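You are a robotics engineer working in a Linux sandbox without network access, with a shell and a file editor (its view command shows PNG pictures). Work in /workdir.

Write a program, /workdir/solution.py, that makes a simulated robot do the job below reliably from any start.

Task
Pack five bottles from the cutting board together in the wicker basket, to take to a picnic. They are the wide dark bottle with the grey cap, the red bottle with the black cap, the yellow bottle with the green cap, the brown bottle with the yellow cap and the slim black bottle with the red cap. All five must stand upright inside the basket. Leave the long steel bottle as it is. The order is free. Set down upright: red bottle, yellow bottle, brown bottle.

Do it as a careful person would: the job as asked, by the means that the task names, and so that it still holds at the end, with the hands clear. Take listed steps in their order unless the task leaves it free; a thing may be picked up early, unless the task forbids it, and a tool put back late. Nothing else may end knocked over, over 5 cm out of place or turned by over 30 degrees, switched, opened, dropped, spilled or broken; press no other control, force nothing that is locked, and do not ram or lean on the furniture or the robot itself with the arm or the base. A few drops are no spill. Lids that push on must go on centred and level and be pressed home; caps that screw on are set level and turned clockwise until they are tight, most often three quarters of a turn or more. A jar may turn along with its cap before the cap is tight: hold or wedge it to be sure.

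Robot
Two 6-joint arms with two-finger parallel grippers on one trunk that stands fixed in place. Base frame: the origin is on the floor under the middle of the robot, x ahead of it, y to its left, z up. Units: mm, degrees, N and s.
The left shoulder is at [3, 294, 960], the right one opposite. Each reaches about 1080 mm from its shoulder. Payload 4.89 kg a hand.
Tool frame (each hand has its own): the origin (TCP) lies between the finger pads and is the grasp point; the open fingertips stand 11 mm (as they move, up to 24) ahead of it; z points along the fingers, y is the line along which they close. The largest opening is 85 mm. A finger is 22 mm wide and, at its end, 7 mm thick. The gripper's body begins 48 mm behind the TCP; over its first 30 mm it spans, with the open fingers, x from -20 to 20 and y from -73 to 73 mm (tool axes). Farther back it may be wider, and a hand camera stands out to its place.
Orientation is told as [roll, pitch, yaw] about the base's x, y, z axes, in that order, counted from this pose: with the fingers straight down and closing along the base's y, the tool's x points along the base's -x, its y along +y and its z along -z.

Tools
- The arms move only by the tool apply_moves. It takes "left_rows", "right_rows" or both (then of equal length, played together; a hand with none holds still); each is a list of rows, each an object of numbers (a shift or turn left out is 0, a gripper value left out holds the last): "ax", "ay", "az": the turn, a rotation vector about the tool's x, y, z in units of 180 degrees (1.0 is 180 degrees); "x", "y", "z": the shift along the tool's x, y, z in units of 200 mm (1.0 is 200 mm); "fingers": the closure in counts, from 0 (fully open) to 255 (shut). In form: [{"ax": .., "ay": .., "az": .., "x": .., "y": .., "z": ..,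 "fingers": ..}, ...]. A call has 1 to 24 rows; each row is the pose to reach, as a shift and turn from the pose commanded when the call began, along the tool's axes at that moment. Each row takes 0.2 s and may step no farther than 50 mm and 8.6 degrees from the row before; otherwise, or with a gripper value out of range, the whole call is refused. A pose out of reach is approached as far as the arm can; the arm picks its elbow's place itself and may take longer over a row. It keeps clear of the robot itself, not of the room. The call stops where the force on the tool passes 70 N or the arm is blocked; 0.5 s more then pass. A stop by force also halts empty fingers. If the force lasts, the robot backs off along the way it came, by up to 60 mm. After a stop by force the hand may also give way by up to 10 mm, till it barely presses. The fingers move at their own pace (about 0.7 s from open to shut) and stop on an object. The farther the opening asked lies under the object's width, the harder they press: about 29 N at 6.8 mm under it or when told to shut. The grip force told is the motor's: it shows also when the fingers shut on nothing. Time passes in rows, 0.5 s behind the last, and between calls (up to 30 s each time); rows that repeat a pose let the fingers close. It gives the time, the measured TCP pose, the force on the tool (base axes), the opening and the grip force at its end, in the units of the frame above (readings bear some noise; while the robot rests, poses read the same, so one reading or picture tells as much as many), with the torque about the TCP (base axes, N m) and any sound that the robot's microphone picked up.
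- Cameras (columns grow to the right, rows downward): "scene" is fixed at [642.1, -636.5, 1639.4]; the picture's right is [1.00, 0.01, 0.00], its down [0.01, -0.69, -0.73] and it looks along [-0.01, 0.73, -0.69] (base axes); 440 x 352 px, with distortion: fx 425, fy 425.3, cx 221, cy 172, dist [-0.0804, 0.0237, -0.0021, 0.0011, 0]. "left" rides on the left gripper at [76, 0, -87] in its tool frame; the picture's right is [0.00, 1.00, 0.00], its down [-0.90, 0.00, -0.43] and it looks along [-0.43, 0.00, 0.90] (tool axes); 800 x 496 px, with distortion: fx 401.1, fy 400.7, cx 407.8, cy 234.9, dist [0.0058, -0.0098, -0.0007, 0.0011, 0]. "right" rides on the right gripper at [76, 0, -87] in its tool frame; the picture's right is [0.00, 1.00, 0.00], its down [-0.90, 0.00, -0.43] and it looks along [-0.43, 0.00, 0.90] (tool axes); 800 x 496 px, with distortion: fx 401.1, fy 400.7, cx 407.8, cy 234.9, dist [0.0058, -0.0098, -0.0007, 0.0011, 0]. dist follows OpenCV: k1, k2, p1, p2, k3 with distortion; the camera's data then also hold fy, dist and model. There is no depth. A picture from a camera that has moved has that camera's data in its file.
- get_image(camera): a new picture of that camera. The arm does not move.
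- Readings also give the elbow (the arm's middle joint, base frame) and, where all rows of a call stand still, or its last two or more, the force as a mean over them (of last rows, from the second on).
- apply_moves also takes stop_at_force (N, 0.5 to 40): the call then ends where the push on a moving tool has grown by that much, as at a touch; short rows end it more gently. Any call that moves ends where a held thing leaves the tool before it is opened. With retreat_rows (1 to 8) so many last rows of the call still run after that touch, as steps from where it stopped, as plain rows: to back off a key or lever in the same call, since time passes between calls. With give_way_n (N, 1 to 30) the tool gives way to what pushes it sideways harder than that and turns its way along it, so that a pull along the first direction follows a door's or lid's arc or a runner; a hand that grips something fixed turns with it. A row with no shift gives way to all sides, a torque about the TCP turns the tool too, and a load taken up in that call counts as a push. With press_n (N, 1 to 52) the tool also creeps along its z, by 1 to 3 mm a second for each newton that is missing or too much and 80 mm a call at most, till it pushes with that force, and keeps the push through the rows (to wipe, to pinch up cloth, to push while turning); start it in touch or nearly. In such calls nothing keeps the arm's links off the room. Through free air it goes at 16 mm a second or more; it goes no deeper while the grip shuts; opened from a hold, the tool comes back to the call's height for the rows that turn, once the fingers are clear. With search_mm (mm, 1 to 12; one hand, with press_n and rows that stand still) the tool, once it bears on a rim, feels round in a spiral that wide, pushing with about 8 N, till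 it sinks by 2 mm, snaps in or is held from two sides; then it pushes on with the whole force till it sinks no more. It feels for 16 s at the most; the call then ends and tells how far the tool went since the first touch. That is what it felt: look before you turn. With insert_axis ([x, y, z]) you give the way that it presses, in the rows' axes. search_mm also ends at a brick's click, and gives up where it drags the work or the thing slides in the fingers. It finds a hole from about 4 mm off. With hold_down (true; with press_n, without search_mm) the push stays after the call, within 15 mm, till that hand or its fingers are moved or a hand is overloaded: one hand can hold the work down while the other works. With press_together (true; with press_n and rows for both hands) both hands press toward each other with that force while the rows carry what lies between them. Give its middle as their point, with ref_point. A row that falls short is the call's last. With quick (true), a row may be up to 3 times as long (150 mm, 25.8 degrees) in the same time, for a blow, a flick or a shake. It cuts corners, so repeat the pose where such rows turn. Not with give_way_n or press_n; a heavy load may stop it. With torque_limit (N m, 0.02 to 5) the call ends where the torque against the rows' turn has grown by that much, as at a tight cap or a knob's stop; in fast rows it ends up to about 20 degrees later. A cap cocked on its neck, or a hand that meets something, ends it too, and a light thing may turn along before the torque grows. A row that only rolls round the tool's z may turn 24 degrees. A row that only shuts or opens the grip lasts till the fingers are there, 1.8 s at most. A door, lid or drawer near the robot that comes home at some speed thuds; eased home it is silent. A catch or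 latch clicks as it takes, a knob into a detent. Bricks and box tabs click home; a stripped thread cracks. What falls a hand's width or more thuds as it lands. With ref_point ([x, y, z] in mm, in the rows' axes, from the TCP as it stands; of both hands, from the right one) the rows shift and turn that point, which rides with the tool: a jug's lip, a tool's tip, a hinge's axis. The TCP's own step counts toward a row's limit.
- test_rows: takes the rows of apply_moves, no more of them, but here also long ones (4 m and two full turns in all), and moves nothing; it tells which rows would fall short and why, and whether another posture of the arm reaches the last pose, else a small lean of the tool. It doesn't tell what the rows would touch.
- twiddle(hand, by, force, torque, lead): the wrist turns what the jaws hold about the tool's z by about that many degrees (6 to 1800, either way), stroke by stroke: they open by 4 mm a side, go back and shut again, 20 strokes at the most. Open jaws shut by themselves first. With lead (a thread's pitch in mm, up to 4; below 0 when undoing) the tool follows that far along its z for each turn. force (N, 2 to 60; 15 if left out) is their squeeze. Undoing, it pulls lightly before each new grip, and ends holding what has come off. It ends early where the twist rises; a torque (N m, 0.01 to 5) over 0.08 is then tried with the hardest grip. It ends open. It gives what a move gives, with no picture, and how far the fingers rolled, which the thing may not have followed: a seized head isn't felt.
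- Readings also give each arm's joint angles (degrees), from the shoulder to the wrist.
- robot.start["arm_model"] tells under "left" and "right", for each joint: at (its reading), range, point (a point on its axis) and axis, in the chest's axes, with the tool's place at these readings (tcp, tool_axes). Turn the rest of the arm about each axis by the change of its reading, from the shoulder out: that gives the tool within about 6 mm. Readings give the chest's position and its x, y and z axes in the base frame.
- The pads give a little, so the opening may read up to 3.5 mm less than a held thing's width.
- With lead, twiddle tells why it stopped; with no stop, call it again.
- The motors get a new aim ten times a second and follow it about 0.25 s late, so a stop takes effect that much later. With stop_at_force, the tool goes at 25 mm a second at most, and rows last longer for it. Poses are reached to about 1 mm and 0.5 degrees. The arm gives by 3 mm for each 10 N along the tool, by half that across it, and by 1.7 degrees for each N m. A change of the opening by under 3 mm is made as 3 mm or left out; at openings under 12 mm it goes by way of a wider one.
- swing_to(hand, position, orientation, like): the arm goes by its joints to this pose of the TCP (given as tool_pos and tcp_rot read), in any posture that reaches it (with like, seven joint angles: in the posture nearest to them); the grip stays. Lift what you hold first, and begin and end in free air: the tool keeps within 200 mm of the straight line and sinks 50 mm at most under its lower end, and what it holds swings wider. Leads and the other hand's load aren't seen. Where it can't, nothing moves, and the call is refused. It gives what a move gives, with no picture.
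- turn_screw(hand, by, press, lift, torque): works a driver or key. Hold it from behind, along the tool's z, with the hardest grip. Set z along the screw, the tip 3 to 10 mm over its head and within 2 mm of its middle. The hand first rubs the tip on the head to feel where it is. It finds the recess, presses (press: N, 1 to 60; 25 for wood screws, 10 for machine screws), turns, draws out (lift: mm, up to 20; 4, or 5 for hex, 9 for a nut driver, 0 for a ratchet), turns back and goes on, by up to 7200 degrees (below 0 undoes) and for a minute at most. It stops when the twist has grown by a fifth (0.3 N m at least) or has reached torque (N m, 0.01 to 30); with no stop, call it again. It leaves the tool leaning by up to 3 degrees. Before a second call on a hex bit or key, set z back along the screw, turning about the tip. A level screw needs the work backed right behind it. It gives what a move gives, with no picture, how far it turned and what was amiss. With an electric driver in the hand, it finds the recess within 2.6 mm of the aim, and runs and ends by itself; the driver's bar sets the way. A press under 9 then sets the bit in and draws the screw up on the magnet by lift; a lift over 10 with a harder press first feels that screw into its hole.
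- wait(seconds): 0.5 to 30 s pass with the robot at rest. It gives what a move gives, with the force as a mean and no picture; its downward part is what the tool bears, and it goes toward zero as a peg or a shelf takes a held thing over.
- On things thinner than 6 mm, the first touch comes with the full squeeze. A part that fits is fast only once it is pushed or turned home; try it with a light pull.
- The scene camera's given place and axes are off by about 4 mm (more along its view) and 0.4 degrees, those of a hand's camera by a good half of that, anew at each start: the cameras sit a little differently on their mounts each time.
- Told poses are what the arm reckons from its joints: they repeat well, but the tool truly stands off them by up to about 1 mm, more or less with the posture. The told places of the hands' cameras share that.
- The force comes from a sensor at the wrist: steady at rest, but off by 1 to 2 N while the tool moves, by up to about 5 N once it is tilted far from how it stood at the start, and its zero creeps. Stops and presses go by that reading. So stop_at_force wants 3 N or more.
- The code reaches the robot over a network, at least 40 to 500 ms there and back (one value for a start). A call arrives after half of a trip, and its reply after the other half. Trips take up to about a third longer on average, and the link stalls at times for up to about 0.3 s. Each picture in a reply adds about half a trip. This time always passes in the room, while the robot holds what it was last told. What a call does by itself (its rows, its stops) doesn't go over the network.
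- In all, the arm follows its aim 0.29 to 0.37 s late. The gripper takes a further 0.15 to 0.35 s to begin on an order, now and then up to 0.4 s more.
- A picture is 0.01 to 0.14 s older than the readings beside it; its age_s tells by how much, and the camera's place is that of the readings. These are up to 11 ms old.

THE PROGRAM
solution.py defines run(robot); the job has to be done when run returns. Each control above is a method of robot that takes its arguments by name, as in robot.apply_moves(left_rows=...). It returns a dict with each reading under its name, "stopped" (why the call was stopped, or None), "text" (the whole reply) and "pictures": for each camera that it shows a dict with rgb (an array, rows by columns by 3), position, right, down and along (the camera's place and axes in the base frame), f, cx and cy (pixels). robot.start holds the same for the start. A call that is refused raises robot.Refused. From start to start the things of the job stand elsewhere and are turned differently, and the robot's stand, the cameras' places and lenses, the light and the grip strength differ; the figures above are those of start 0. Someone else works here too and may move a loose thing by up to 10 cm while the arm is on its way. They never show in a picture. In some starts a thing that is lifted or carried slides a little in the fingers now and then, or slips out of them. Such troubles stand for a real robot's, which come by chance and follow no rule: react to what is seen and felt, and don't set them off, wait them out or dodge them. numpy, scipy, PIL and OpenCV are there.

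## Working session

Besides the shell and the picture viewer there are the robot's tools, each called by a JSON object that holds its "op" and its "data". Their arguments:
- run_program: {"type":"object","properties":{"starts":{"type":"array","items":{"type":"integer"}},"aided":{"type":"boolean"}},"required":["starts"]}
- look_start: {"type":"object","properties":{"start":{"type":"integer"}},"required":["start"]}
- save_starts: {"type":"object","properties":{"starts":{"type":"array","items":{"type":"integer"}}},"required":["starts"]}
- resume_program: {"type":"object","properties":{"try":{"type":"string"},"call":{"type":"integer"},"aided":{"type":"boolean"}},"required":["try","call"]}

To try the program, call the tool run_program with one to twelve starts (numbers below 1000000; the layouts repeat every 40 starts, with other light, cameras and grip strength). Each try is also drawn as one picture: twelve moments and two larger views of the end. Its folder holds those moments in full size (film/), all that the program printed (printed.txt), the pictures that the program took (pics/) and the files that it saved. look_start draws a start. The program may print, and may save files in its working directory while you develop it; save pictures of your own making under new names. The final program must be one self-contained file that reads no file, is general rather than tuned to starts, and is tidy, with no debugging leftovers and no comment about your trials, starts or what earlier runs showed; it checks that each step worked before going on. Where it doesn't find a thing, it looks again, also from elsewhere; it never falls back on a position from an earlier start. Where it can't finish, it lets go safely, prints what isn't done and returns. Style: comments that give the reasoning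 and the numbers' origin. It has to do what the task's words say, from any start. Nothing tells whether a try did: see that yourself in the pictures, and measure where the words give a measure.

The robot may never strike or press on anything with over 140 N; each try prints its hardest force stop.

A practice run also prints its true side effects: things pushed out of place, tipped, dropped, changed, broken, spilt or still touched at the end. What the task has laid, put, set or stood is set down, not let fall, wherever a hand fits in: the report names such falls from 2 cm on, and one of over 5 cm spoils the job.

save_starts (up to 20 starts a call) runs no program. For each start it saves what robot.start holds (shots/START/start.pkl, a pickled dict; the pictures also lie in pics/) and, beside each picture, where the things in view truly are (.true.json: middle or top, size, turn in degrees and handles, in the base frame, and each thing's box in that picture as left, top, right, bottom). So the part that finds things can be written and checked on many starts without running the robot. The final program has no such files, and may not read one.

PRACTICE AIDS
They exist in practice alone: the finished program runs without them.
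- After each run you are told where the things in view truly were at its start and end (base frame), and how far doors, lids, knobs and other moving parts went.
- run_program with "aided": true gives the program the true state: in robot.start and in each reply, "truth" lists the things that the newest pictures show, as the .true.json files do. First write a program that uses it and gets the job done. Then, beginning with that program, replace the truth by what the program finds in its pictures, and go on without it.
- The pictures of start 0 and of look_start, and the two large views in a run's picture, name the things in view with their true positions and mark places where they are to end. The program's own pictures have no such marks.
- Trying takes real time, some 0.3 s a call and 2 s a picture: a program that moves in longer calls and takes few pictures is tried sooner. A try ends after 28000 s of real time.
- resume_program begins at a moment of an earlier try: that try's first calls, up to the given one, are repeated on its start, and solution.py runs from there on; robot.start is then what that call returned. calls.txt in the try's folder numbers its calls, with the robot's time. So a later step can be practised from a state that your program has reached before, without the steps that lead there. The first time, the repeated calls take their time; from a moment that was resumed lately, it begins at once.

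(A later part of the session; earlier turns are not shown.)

```bash
cd /workdir; for s in 26 66 106 226 306 10; do echo "== $s"; grep -E "^rough|^fine|^< survey|^< pick|^!" runs/027_start$s/dev.log | cut -c1-210 | head -8; grep -c "" runs/027_start$s/dev.log; grep -E "^\s+\[[0-9]+\] apply" runs/027_start$s/dev.log | sed 's/.*T=\[[^]]*\]//' | sed 's/[0-9.]\+/N/g' | sort | uniq -c; done
```

```text
== 26
rough [ 569.1 -186.2] -45.000000000000014
fine [ 577.1 -174.2]
< survey views 4 off 1.20 board [ 577.1 -174.2] basket err (array([-1.2,  0. ]), np.float64(0.0)) slim[-1.6 -3.6  0. ] yellow[ 0.7 -1.7  0. ] brown[-1.9 -1.2  0. ] red[ 0.1 -1.5  0. ] wide[-1.3 -1.   2. ]
< pick err [0.1 0.3 0. ] w 30.0
< survey views 1 off 1.20 board [ 577.1 -174.2] basket err (array([-0.6,  0.5]), np.float64(0.0)) wide[-2.5 -1.   2. ] slim[-3.1 -2.1  0. ] yellow[ 0.1 -1.1  0. ] brown[-1.9 -1.5  0. ] red[-0.7 -1.1  0. ]
< pick err [-0.2  0.2 -0.2] w 31.2
< survey views 1 off 1.30 board [ 577.1 -174.2] basket err (array([-0.9,  0.5]), np.float64(-0.2)) wide[-2.5 -1.   2. ] slim[-3.4 -2.7  0. ] yellow[-0.2 -1.1  0. ] brown[-1.5 -0.6  0. ] red[-0.9 -1.1  0. ]
< pick err [ 0.4 -0.1 -2. ] w 58.4
310
     75   
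      5  stopped in row N (right hand): the force on the tool changed by as much as was asked; the commanded pose now  
      1  stopped in row N (right hand): the force on the tool changed by as much as was asked; the commanded pose now l 
== 66
rough [ 576.3 -179.7] -46.00000000000001
fine [ 576.3 -167.7]
< survey views 4 off -0.85 board [ 576.3 -167.7] basket err (array([-0.8,  0.3]), np.float64(-0.3)) slim[ 0.3 -2.4  0. ] yellow[1.6 0.1 0. ] brown[-0.5 -1.   0. ] red[ 1.4 -0.1  0. ] wide[-1.3 -1.4  2. ]
< pick err [-1.6  0.2 -0.9] w 30.4
< survey views 1 off -0.80 board [ 576.3 -167.7] basket err (array([-0.2,  0.7]), np.float64(-0.1)) wide[-1.3 -1.4  2. ] slim[-1.2 -2.1  0. ] yellow[1.  0.1 0. ] brown[-0.2 -0.1  0. ] red[-0.2 -0.3  0. ]
< pick err [-1.   0.3 -0.8] w 31.4
< survey views 1 off -0.80 board [ 576.3 -167.7] basket err (array([-0.5,  0.5]), np.float64(-0.3)) wide[-1.6 -1.7  2. ] slim[-1.5 -2.7  0. ] yellow[1.  0.1 0. ] brown[-1.5 -0.5  0. ] red[-0.2 -0.5  0. ]
< pick err [-0.5  0.1 -2.3] w 58.2
317
     77   
      5  stopped in row N (right hand): the force on the tool changed by as much as was asked; the commanded pose now  
== 106
rough [ 557.3 -185.3] -46.0
fine [ 569.3 -169.3]
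< survey views 4 off 0.30 board [ 569.3 -169.3] basket err (array([-1.4,  0. ]), np.float64(0.2)) slim[-2.6 -0.3  0. ] yellow[-1.6 -0.7  0. ] brown[-2.6  1.   0. ] red[-1.7 -0.4  0. ] wide[-1.2  0.   2. ]
< pick err [-1.3  0.  -0.8] w 30.3
< survey views 1 off 0.28 board [ 569.3 -169.3] basket err (array([-1.3,  0.6]), np.float64(0.4)) wide[-1.8 -0.3  2. ] slim[-3.5  0.6  0. ] yellow[-1.9 -0.1  0. ] brown[-3.2  0.4  0. ] red[-1.7 -0.4  0. ]
< pick err [-0.9 -0.  -0.7] w 31.1
< survey views 1 off 0.30 board [ 569.3 -169.3] basket err (array([-1.1,  0.6]), np.float64(0.2)) wide[-1.8  0.   2. ] slim[-3.2  0.   0. ] yellow[-1.9 -0.1  0. ] brown[-1.5  0.   0. ] red[-1.6 -0.5  0. ]
< pick err [-0.2 -0.6 -2.2] w 58.5
311
     76   
      5  stopped in row N (right hand): the force on the tool changed by as much as was asked; the commanded pose now  
== 226
rough [ 555.6 -203. ] -43.0
fine [ 583.4 -176.6]
< survey views 4 off -0.55 board [ 583.4 -176.6] basket err (array([-0.3,  2.4]), np.float64(0.0)) slim[1.8 2.9 0. ] yellow[0.2 6.5 0. ] brown[2.3 5.6 0. ] red[0.3 5.6 0. ] wide[0.9 0.4 2. ]
< pick err [-1.5  0.4 -0.9] w 30.4
< survey views 1 off -0.53 board [ 583.4 -176.6] basket err (array([0.9, 1.7]), np.float64(0.4)) wide[2.7 0.1 2. ] slim[3.  2.6 0. ] yellow[1.7 5.6 0. ] brown[2.3 5.6 0. ] red[0.7 2.6 0. ]
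< pick err [-1.2 -0.  -0.7] w 31.2
< survey views 1 off -0.50 board [ 583.4 -176.6] basket err (array([0.9, 2.2]), np.float64(0.2)) wide[3.3 0.4 2. ] slim[3.3 2.6 0. ] yellow[1.9 1.4 0. ] brown[2.9 5.9 0. ] red[0.7 2.6 0. ]
< pick err [ 2.   0.9 -1.2] w 58.4
332
     81   
      5  stopped in row N (right hand): the force on the tool changed by as much as was asked; the commanded pose now  
      2  stopped in row N (right hand): the force on the tool changed by as much as was asked; the commanded pose now l 
== 306
rough [ 571.1 -138.8] -47.0
fine [ 579.9 -176.8]
< survey views 4 off 1.65 board [ 579.9 -176.8] basket err (array([-1.9, -0.5]), np.float64(0.4)) slim[-1.  -1.7  0. ] yellow[-0.6  0.4  0. ] brown[-2.5 -0.1  0. ] red[-0.6 -0.   0. ] wide[-1.6 -1.9  2. ]
< pick err [-2.6 -0.1 -1.5] w 30.4
< survey views 1 off 1.75 board [ 579.9 -176.8] basket err (array([-1.3,  0.4]), np.float64(0.2)) wide[-1.9 -1.3  2. ] slim[-2.2 -0.5  0. ] yellow[-0.9  0.7  0. ] brown[-1.6  0.8  0. ] red[-2.2 -0.6  0. ]
< pick err [-2.4  0.2 -2. ] w 31.3
< survey views 1 off 1.80 board [ 579.9 -176.8] basket err (array([-1.5, -0. ]), np.float64(0.0)) wide[-2.2 -1.3  2. ] slim[-2.5 -1.1  0. ] yellow[-1.2  0.1  0. ] brown[-2.1 -0.6  0. ] red[-2.4 -0.8  0. ]
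< pick err [-4.2  0.  -2.8] w 58.4
320
     77   
      5  stopped in row N (right hand): the force on the tool changed by as much as was asked; the commanded pose now  
== 10
rough [808.   28.2] 0.0
fine [808.   40.2]
< survey views 4 off 1.00 board [808.   40.2] basket err (array([0.2, 0.2]), np.float64(0.0)) wide[-0.4 -1.1  2. ] slim[ 0.4 -0.9  0. ] yellow[0.6 0.6 0. ] brown[ 0.1 -0.5  0. ] red[ 0.6 -0.2  0. ]
< pick err [-0.4  0.2 -0.2] w 31.2
< survey views 1 off 1.00 board [808.   40.2] basket err (array([0.5, 0.7]), np.float64(0.0)) wide[-0.6 -0.8  2. ] slim[ 0.1 -1.2  0. ] yellow[-0.2  0.   0. ] brown[ 0.4 -0.5  0. ] red[ 0.3 -0.8  0. ]
< pick err [-0.   0.4 -0. ] w 31.2
< survey views 1 off 1.00 board [808.   40.2] basket err (array([0.5, 0.7]), np.float64(-0.2)) wide[-0.9 -1.1  2. ] slim[-0.1 -1.1  0. ] yellow[-0.1 -0.2  0. ] brown[-0.2 -0.8  0. ] red[ 0.3 -0.4  0. ]
< pick err [-0.3  0.  -0.3] w 30.4
315
     78   
      5  stopped in row N (right hand): the force on the tool changed by as much as was asked; the commanded pose now  
      2  stopped in row N (right hand): the force on the tool changed by as much as was asked; the commanded pose now l 
```

View /workdir/runs/027_start26/film.png

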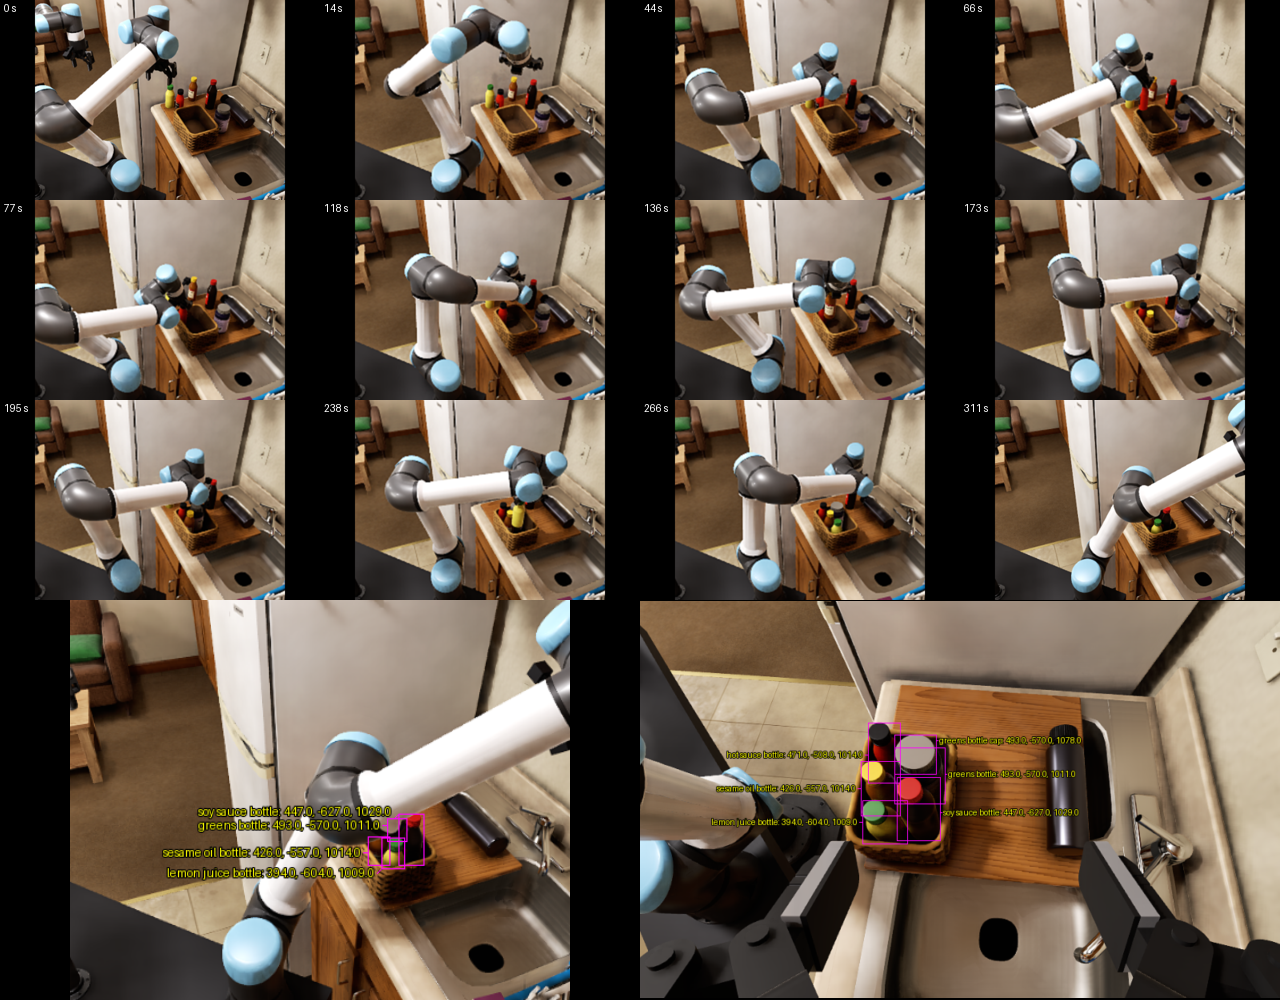

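```bash
cd /workdir && grep -vE "^\s+\[[0-9]+\] (picture|apply_moves.*\] *$)|rim score|confirm" runs/027_start226/dev.log | cut -c1-230 | head -90; ls runs/027_start226/pics | head
```

```text
rough [ 555.6 -203. ] -43.0
      truth greens bottle [537.0, -691.0, 1005.0] -> [593.7, -292.9, 1005.0] tilt 0 yaw 180.0
      truth hot sauce bottle [579.0, -455.0, 1009.0] -> [463.4, -91.6, 1009.0] tilt 0 yaw -108.0
      truth lemon juice bottle [610.0, -385.0, 1004.0] -> [438.4, -19.3, 1004.0] tilt 0 yaw 105.0
      truth sesame oil bottle [722.0, -483.0, 1009.0] -> [587.1, -14.6, 1009.0] tilt 0 yaw -89.0
      truth soy sauce bottle [694.0, -598.0, 1024.0] -> [645.1, -117.8, 1024.0] tilt 0 yaw 213.0
      truth woven basket [453.0, -580.0, 984.0] -> [456.5, -269.0, 984.0] tilt 0 yaw -92.0
fine [ 583.4 -176.6]
> survey 
      truth greens bottle [593.7, -292.9, 1005.0] -> [588.9, -274.3, 1005.0] tilt 0 yaw 182.0
      truth hot sauce bottle [463.4, -91.6, 1009.0] -> [451.7, -77.8, 1009.0] tilt 0 yaw -106.0
      truth lemon juice bottle [438.4, -19.3, 1004.0] -> [424.2, -6.3, 1004.0] tilt 0 yaw 107.0
      truth sesame oil bottle [587.1, -14.6, 1009.0] -> [572.7, 3.6, 1009.0] tilt 0 yaw -87.0
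      truth soy sauce bottle [645.1, -117.8, 1024.0] -> [634.2, -97.6, 1024.0] tilt 0 yaw 215.0
      truth woven basket [456.5, -269.0, 984.0] -> [451.0, -255.2, 984.0] tilt 0 yaw -90.0
< survey views 4 off -0.55 board [ 583.4 -176.6] basket err (array([-0.3,  2.4]), np.float64(0.0)) slim[1.8 2.9 0. ] yellow[0.2 6.5 0. ] brown[2.3 5.6 0. ] red[0.3 5.6 0. ] wide[0.9 0.4 2. ]
> choose_rescue 
< choose_rescue None
> choose_step 
< choose_step red bottle cost 2.109 pick (-110, 30) drop (-150, 30) at [62.5 37.7]
> pick 
      truth cutting board [603.0, -614.0, 926.0] -> [581.1, -173.2, 926.0] tilt 0 yaw -90.0
< pick err [-1.5  0.4 -0.9] w 30.4
      truth hot sauce bottle [452.4, -77.1, 1009.0] -> [452.4, -77.1, 1041.0] tilt 0 yaw -106.0
      slide red bottle est -5.0 true -0.4 h 32
      truth hot sauce bottle [452.4, -77.1, 1041.0] -> [469.4, -113.8, 1042.0] tilt 1 yaw 214.0
      slide red bottle est -4.5 true -0.9 h 32
      truth hot sauce bottle [469.4, -113.8, 1042.0] -> [470.1, -113.1, 1139.0] tilt 1 yaw 214.0
      slide red bottle est -3.5 true 0.1 h 130
      truth hot sauce bottle [470.1, -113.1, 1139.0] -> [431.2, -191.6, 1137.0] tilt 1 yaw 217.0
      truth hot sauce bottle [431.2, -191.6, 1137.0] -> [414.3, -190.2, 1136.0] tilt 0 yaw 217.0
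> lower aim [ 415.1 -191.7  939.2] local [62.7 38.1] basket err (array([2.2, 0.8]), np.float64(0.0)) held err [-1.1 -0.5]
      truth hot sauce bottle [414.3, -190.2, 1136.0] -> [416.4, -192.3, 1137.0] tilt 0 yaw 217.0
      truth hot sauce bottle [416.4, -192.3, 1137.0] -> [417.1, -191.6, 1033.0] tilt 0 yaw 217.0
    [31] apply_moves t=82.9 p=[468.6, -509.1, 1089.3] o=[-0.2, 29.8, 164.9] w=30.4 F=[1.9, -1.0, -1.5] T=[0.05, 0.04, 0.04] stopped in row 16 (right hand): the force on the tool changed by as much as was asked; the commanded pose 
      truth hot sauce bottle [417.1, -191.6, 1033.0] -> [415.7, -191.6, 1014.0] tilt 1 yaw 217.0
    [32] apply_moves t=84.4 p=[468.4, -508.9, 1089.2] o=[-0.1, 29.9, 165.0] w=30.4 F=[2.2, -0.9, -1.1] T=[-0.01, 0.02, 0.02] stopped in row 4 (right hand): the force on the tool changed by as much as was asked; the commanded pose 
< lower True foot [ 413.8 -191.5  942. ]
      truth hot sauce bottle [415.7, -191.6, 1014.0] -> [415.0, -192.3, 1014.0] tilt 0 yaw 217.0
> survey 
< survey views 1 off -0.53 board [ 583.4 -176.6] basket err (array([0.9, 1.7]), np.float64(0.4)) wide[2.7 0.1 2. ] slim[3.  2.6 0. ] yellow[1.7 5.6 0. ] brown[2.3 5.6 0. ] red[0.7 2.6 0. ]
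> choose_rescue 
< choose_rescue None
> choose_step 
< choose_step yellow bottle cost 2.061 pick (-130, 30) drop (-40, 30) at [ 57.7 -32.9]
> pick 
< pick err [-1.2 -0.  -0.7] w 31.2
      truth lemon juice bottle [424.9, -5.6, 1004.0] -> [424.9, -5.6, 1035.0] tilt 1 yaw 109.0
      slide yellow bottle est -4.5 true 0.3 h 31
      truth lemon juice bottle [424.9, -5.6, 1035.0] -> [473.7, -57.3, 1037.0] tilt 0 yaw 109.0
      slide yellow bottle est -5.0 true -0.3 h 33
      truth lemon juice bottle [473.0, -56.5, 1037.0] -> [471.5, -82.0, 1036.0] tilt 0 yaw 154.0
      truth lemon juice bottle [471.5, -82.0, 1036.0] -> [467.3, -111.7, 1037.0] tilt 0 yaw 199.0
      slide yellow bottle est -6.5 true -0.6 h 32
      truth lemon juice bottle [467.3, -111.7, 1037.0] -> [467.3, -111.7, 1134.0] tilt 0 yaw 199.0
      slide yellow bottle est -6.0 true -0.3 h 130
      truth lemon juice bottle [467.3, -111.7, 1134.0] -> [482.8, -195.1, 1134.0] tilt 0 yaw 200.0
> lower aim [ 481.1 -196.9  939.1] local [ 57.3 -32.9] basket err (array([-2.4,  0.8]), np.float64(0.4)) held err [ 1.4 -0.4]
      truth lemon juice bottle [482.8, -195.1, 1134.0] -> [479.3, -194.4, 1134.0] tilt 1 yaw 199.0
      truth lemon juice bottle [479.3, -194.4, 1134.0] -> [478.6, -196.6, 1031.0] tilt 0 yaw 199.0
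    [56] apply_moves t=157.1 p=[515.9, -562.6, 1076.2] o=[-0.1, 30.1, -85.2] w=31.2 F=[-2.4, 0.1, -1.4] T=[-0.11, -0.28, -0.16] stopped in row 19 (right hand): the force on the tool changed by as much as was asked; the commanded p
      truth lemon juice bottle [478.6, -196.6, 1031.0] -> [478.6, -195.1, 1009.0] tilt 0 yaw 199.0
< lower True foot [ 480.4 -196.6  939.1]
> survey 
< survey views 1 off -0.50 board [ 583.4 -176.6] basket err (array([0.9, 2.2]), np.float64(0.2)) wide[3.3 0.4 2. ] slim[3.3 2.6 0. ] yellow[1.9 1.4 0. ] brown[2.9 5.9 0. ] red[0.7 2.6 0. ]
> choose_rescue 
< choose_rescue None
> choose_step 
< choose_step wide dark bottle cost 2.098 pick (-130, 30) drop (-100, 30) at [ 2.3 10.7]
> pick 
< pick err [ 2.   0.9 -1.2] w 58.4
      truth greens bottle [588.9, -274.3, 1005.0] -> [589.6, -273.6, 1037.0] tilt 0 yaw 182.0
      slide wide dark bottle est -3.0 true -0.5 h 32
      truth greens bottle [589.6, -273.6, 1037.0] -> [579.7, -277.9, 1037.0] tilt 1 yaw 212.0
      slide wide dark bottle est 5.0 true -0.4 h 31
      truth greens bottle [579.7, -277.9, 1037.0] -> [579.7, -277.9, 1136.0] tilt 1 yaw 212.0
      slide wide dark bottle est 2.0 true -0.7 h 130
      truth greens bottle [579.7, -277.9, 1136.0] -> [519.6, -274.3, 1135.0] tilt 1 yaw 212.0
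      slide wide dark bottle est 4.5 true -0.3 h 129
      truth greens bottle [519.6, -274.3, 1135.0] -> [440.4, -251.7, 1136.0] tilt 1 yaw 211.0
> lower aim [ 442.2 -250.4  939.1] local [ 2.4 10.4] basket err (array([1.6, 2.4]), np.float64(0.2)) held err [1.2 0.7]
      truth greens bottle [441.1, -251.0, 1135.0] -> [441.1, -251.0, 1032.0] tilt 1 yaw 211.0
    [79] apply_moves t=213.7 p=[447.5, -572.9, 1087.5] o=[0.1, 29.8, -145.2] w=58.4 F=[0.2, -1.0, -2.1] T=[0.09, 0.06, 0.06] stopped in row 18 (right hand): the force on the tool changed by as much as was asked; the commanded pose
      truth greens bottle [441.1, -251.0, 1032.0] -> [441.8, -250.3, 1011.0] tilt 1 yaw 211.0
< lower True foot [ 442.5 -250.6  940. ]
      truth greens bottle [441.8, -250.3, 1011.0] -> [441.1, -251.0, 1011.0] tilt 0 yaw 211.0
> survey 
< survey views 1 off -0.50 board [ 583.4 -176.6] basket err (array([0.9, 1.9]), np.float64(0.2)) wide[1.7 2.9 1. ] slim[2.7 2.9 0. ] yellow[1.7 1.6 0. ] brown[2.6 5.9 0. ] red[1.4 2.6 0. ]
> choose_rescue 
< choose_rescue None
000_left.json
000_left.png
000_right.json
000_right.png
000_scene.json
000_scene.png
002_scene.json
002_scene.png
006_right.json
006_right.png
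```

```bash
cd /workdir && ls && ls runs | tail -20 && for s in 26 66 106 226 306 10; do echo "== $s"; grep "^< choose_step" runs/027_start$s/dev.log | cut -c1-260; done
```

```text
dev
pics
runs
shots
solution.py
src
start0
023_start213
023_start214
023_start217
023_start218
024_start20
024_start21
024_start22
024_start23
024_start24
024_start25
024_start26
024_start27
024_start28
024_start29
027_start10
027_start106
027_start226
027_start26
027_start306
027_start66
== 26
< choose_step red bottle cost 2.098 pick (-110, 30) drop (-150, 30) at [62.5 37.7]
< choose_step brown bottle cost 1.962 pick (-130, 40) drop (-110, 40) at [-2.5 35.6]
< choose_step wide dark bottle cost 1.879 pick (-130, 10) drop (-160, 10) at [ 35.3 -22.8]
< choose_step yellow bottle cost 1.779 pick (-130, 30) drop (-80, 30) at [-59.8  24.3]
< choose_step slim black bottle cost 1.624 pick (-130, 30) drop (-100, 30) at [-37.8 -31.9]
== 66
< choose_step red bottle cost 2.113 pick (-110, 30) drop (-150, 30) at [62.5 37.7]
< choose_step brown bottle cost 2.096 pick (-130, 40) drop (-110, 40) at [-3.2 35.9]
< choose_step wide dark bottle cost 1.962 pick (-130, 20) drop (-160, 20) at [ 32. -23.]
< choose_step yellow bottle cost 1.789 pick (-130, 30) drop (-80, 30) at [-59.8  25.3]
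< choose_step slim black bottle cost 2.125 pick (-130, 30) drop (-110, 30) at [-39.3 -33.1]
== 106
< choose_step red bottle cost 2.108 pick (-110, 30) drop (-150, 30) at [62.5 37.7]
< choose_step brown bottle cost 2.014 pick (-130, 40) drop (-110, 40) at [-2.6 35.7]
< choose_step wide dark bottle cost 1.766 pick (-130, 20) drop (-160, 20) at [ 33.4 -22.4]
< choose_step yellow bottle cost 1.561 pick (-130, 30) drop (-90, 30) at [-59.1  28.6]
< choose_step slim black bottle cost 1.393 pick (-130, 30) drop (-110, 30) at [-41.6 -31.3]
== 226
< choose_step red bottle cost 2.109 pick (-110, 30) drop (-150, 30) at [62.5 37.7]
< choose_step yellow bottle cost 2.061 pick (-130, 30) drop (-40, 30) at [ 57.7 -32.9]
< choose_step wide dark bottle cost 2.098 pick (-130, 30) drop (-100, 30) at [ 2.3 10.7]
< choose_step brown bottle cost 1.552 pick (-130, 40) drop (-110, 40) at [-59.3  34.5]
< choose_step slim black bottle cost 1.413 pick (-130, 30) drop (-70, 30) at [-56.1 -31.3]
== 306
< choose_step red bottle cost 2.104 pick (-110, 30) drop (-150, 30) at [62.5 37.7]
< choose_step brown bottle cost 2.045 pick (-130, 40) drop (-110, 40) at [-3.  35.8]
< choose_step wide dark bottle cost 1.894 pick (-130, 10) drop (-160, 10) at [ 33.2 -22.8]
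< choose_step yellow bottle cost 1.414 pick (-130, 30) drop (-90, 30) at [-58.7  29.8]
< choose_step slim black bottle cost 1.228 pick (-130, 30) drop (-110, 30) at [-42.4 -30.7]
== 10
< choose_step yellow bottle cost 2.269 pick (-130, 30) drop (-140, 30) at [59.5 32. ]
< choose_step slim black bottle cost 2.105 pick (-130, 30) drop (-140, 30) at [ 56.9 -32.1]
< choose_step red bottle cost 1.979 pick (-120, 40) drop (-100, 40) at [ 3.5 37.8]
< choose_step brown bottle cost 1.839 pick (-130, 30) drop (-110, 30) at [-60.5  35.7]
< choose_step wide dark bottle cost 1.856 pick (-130, 20) drop (-150, 20) at [-24.3 -22.9]
```

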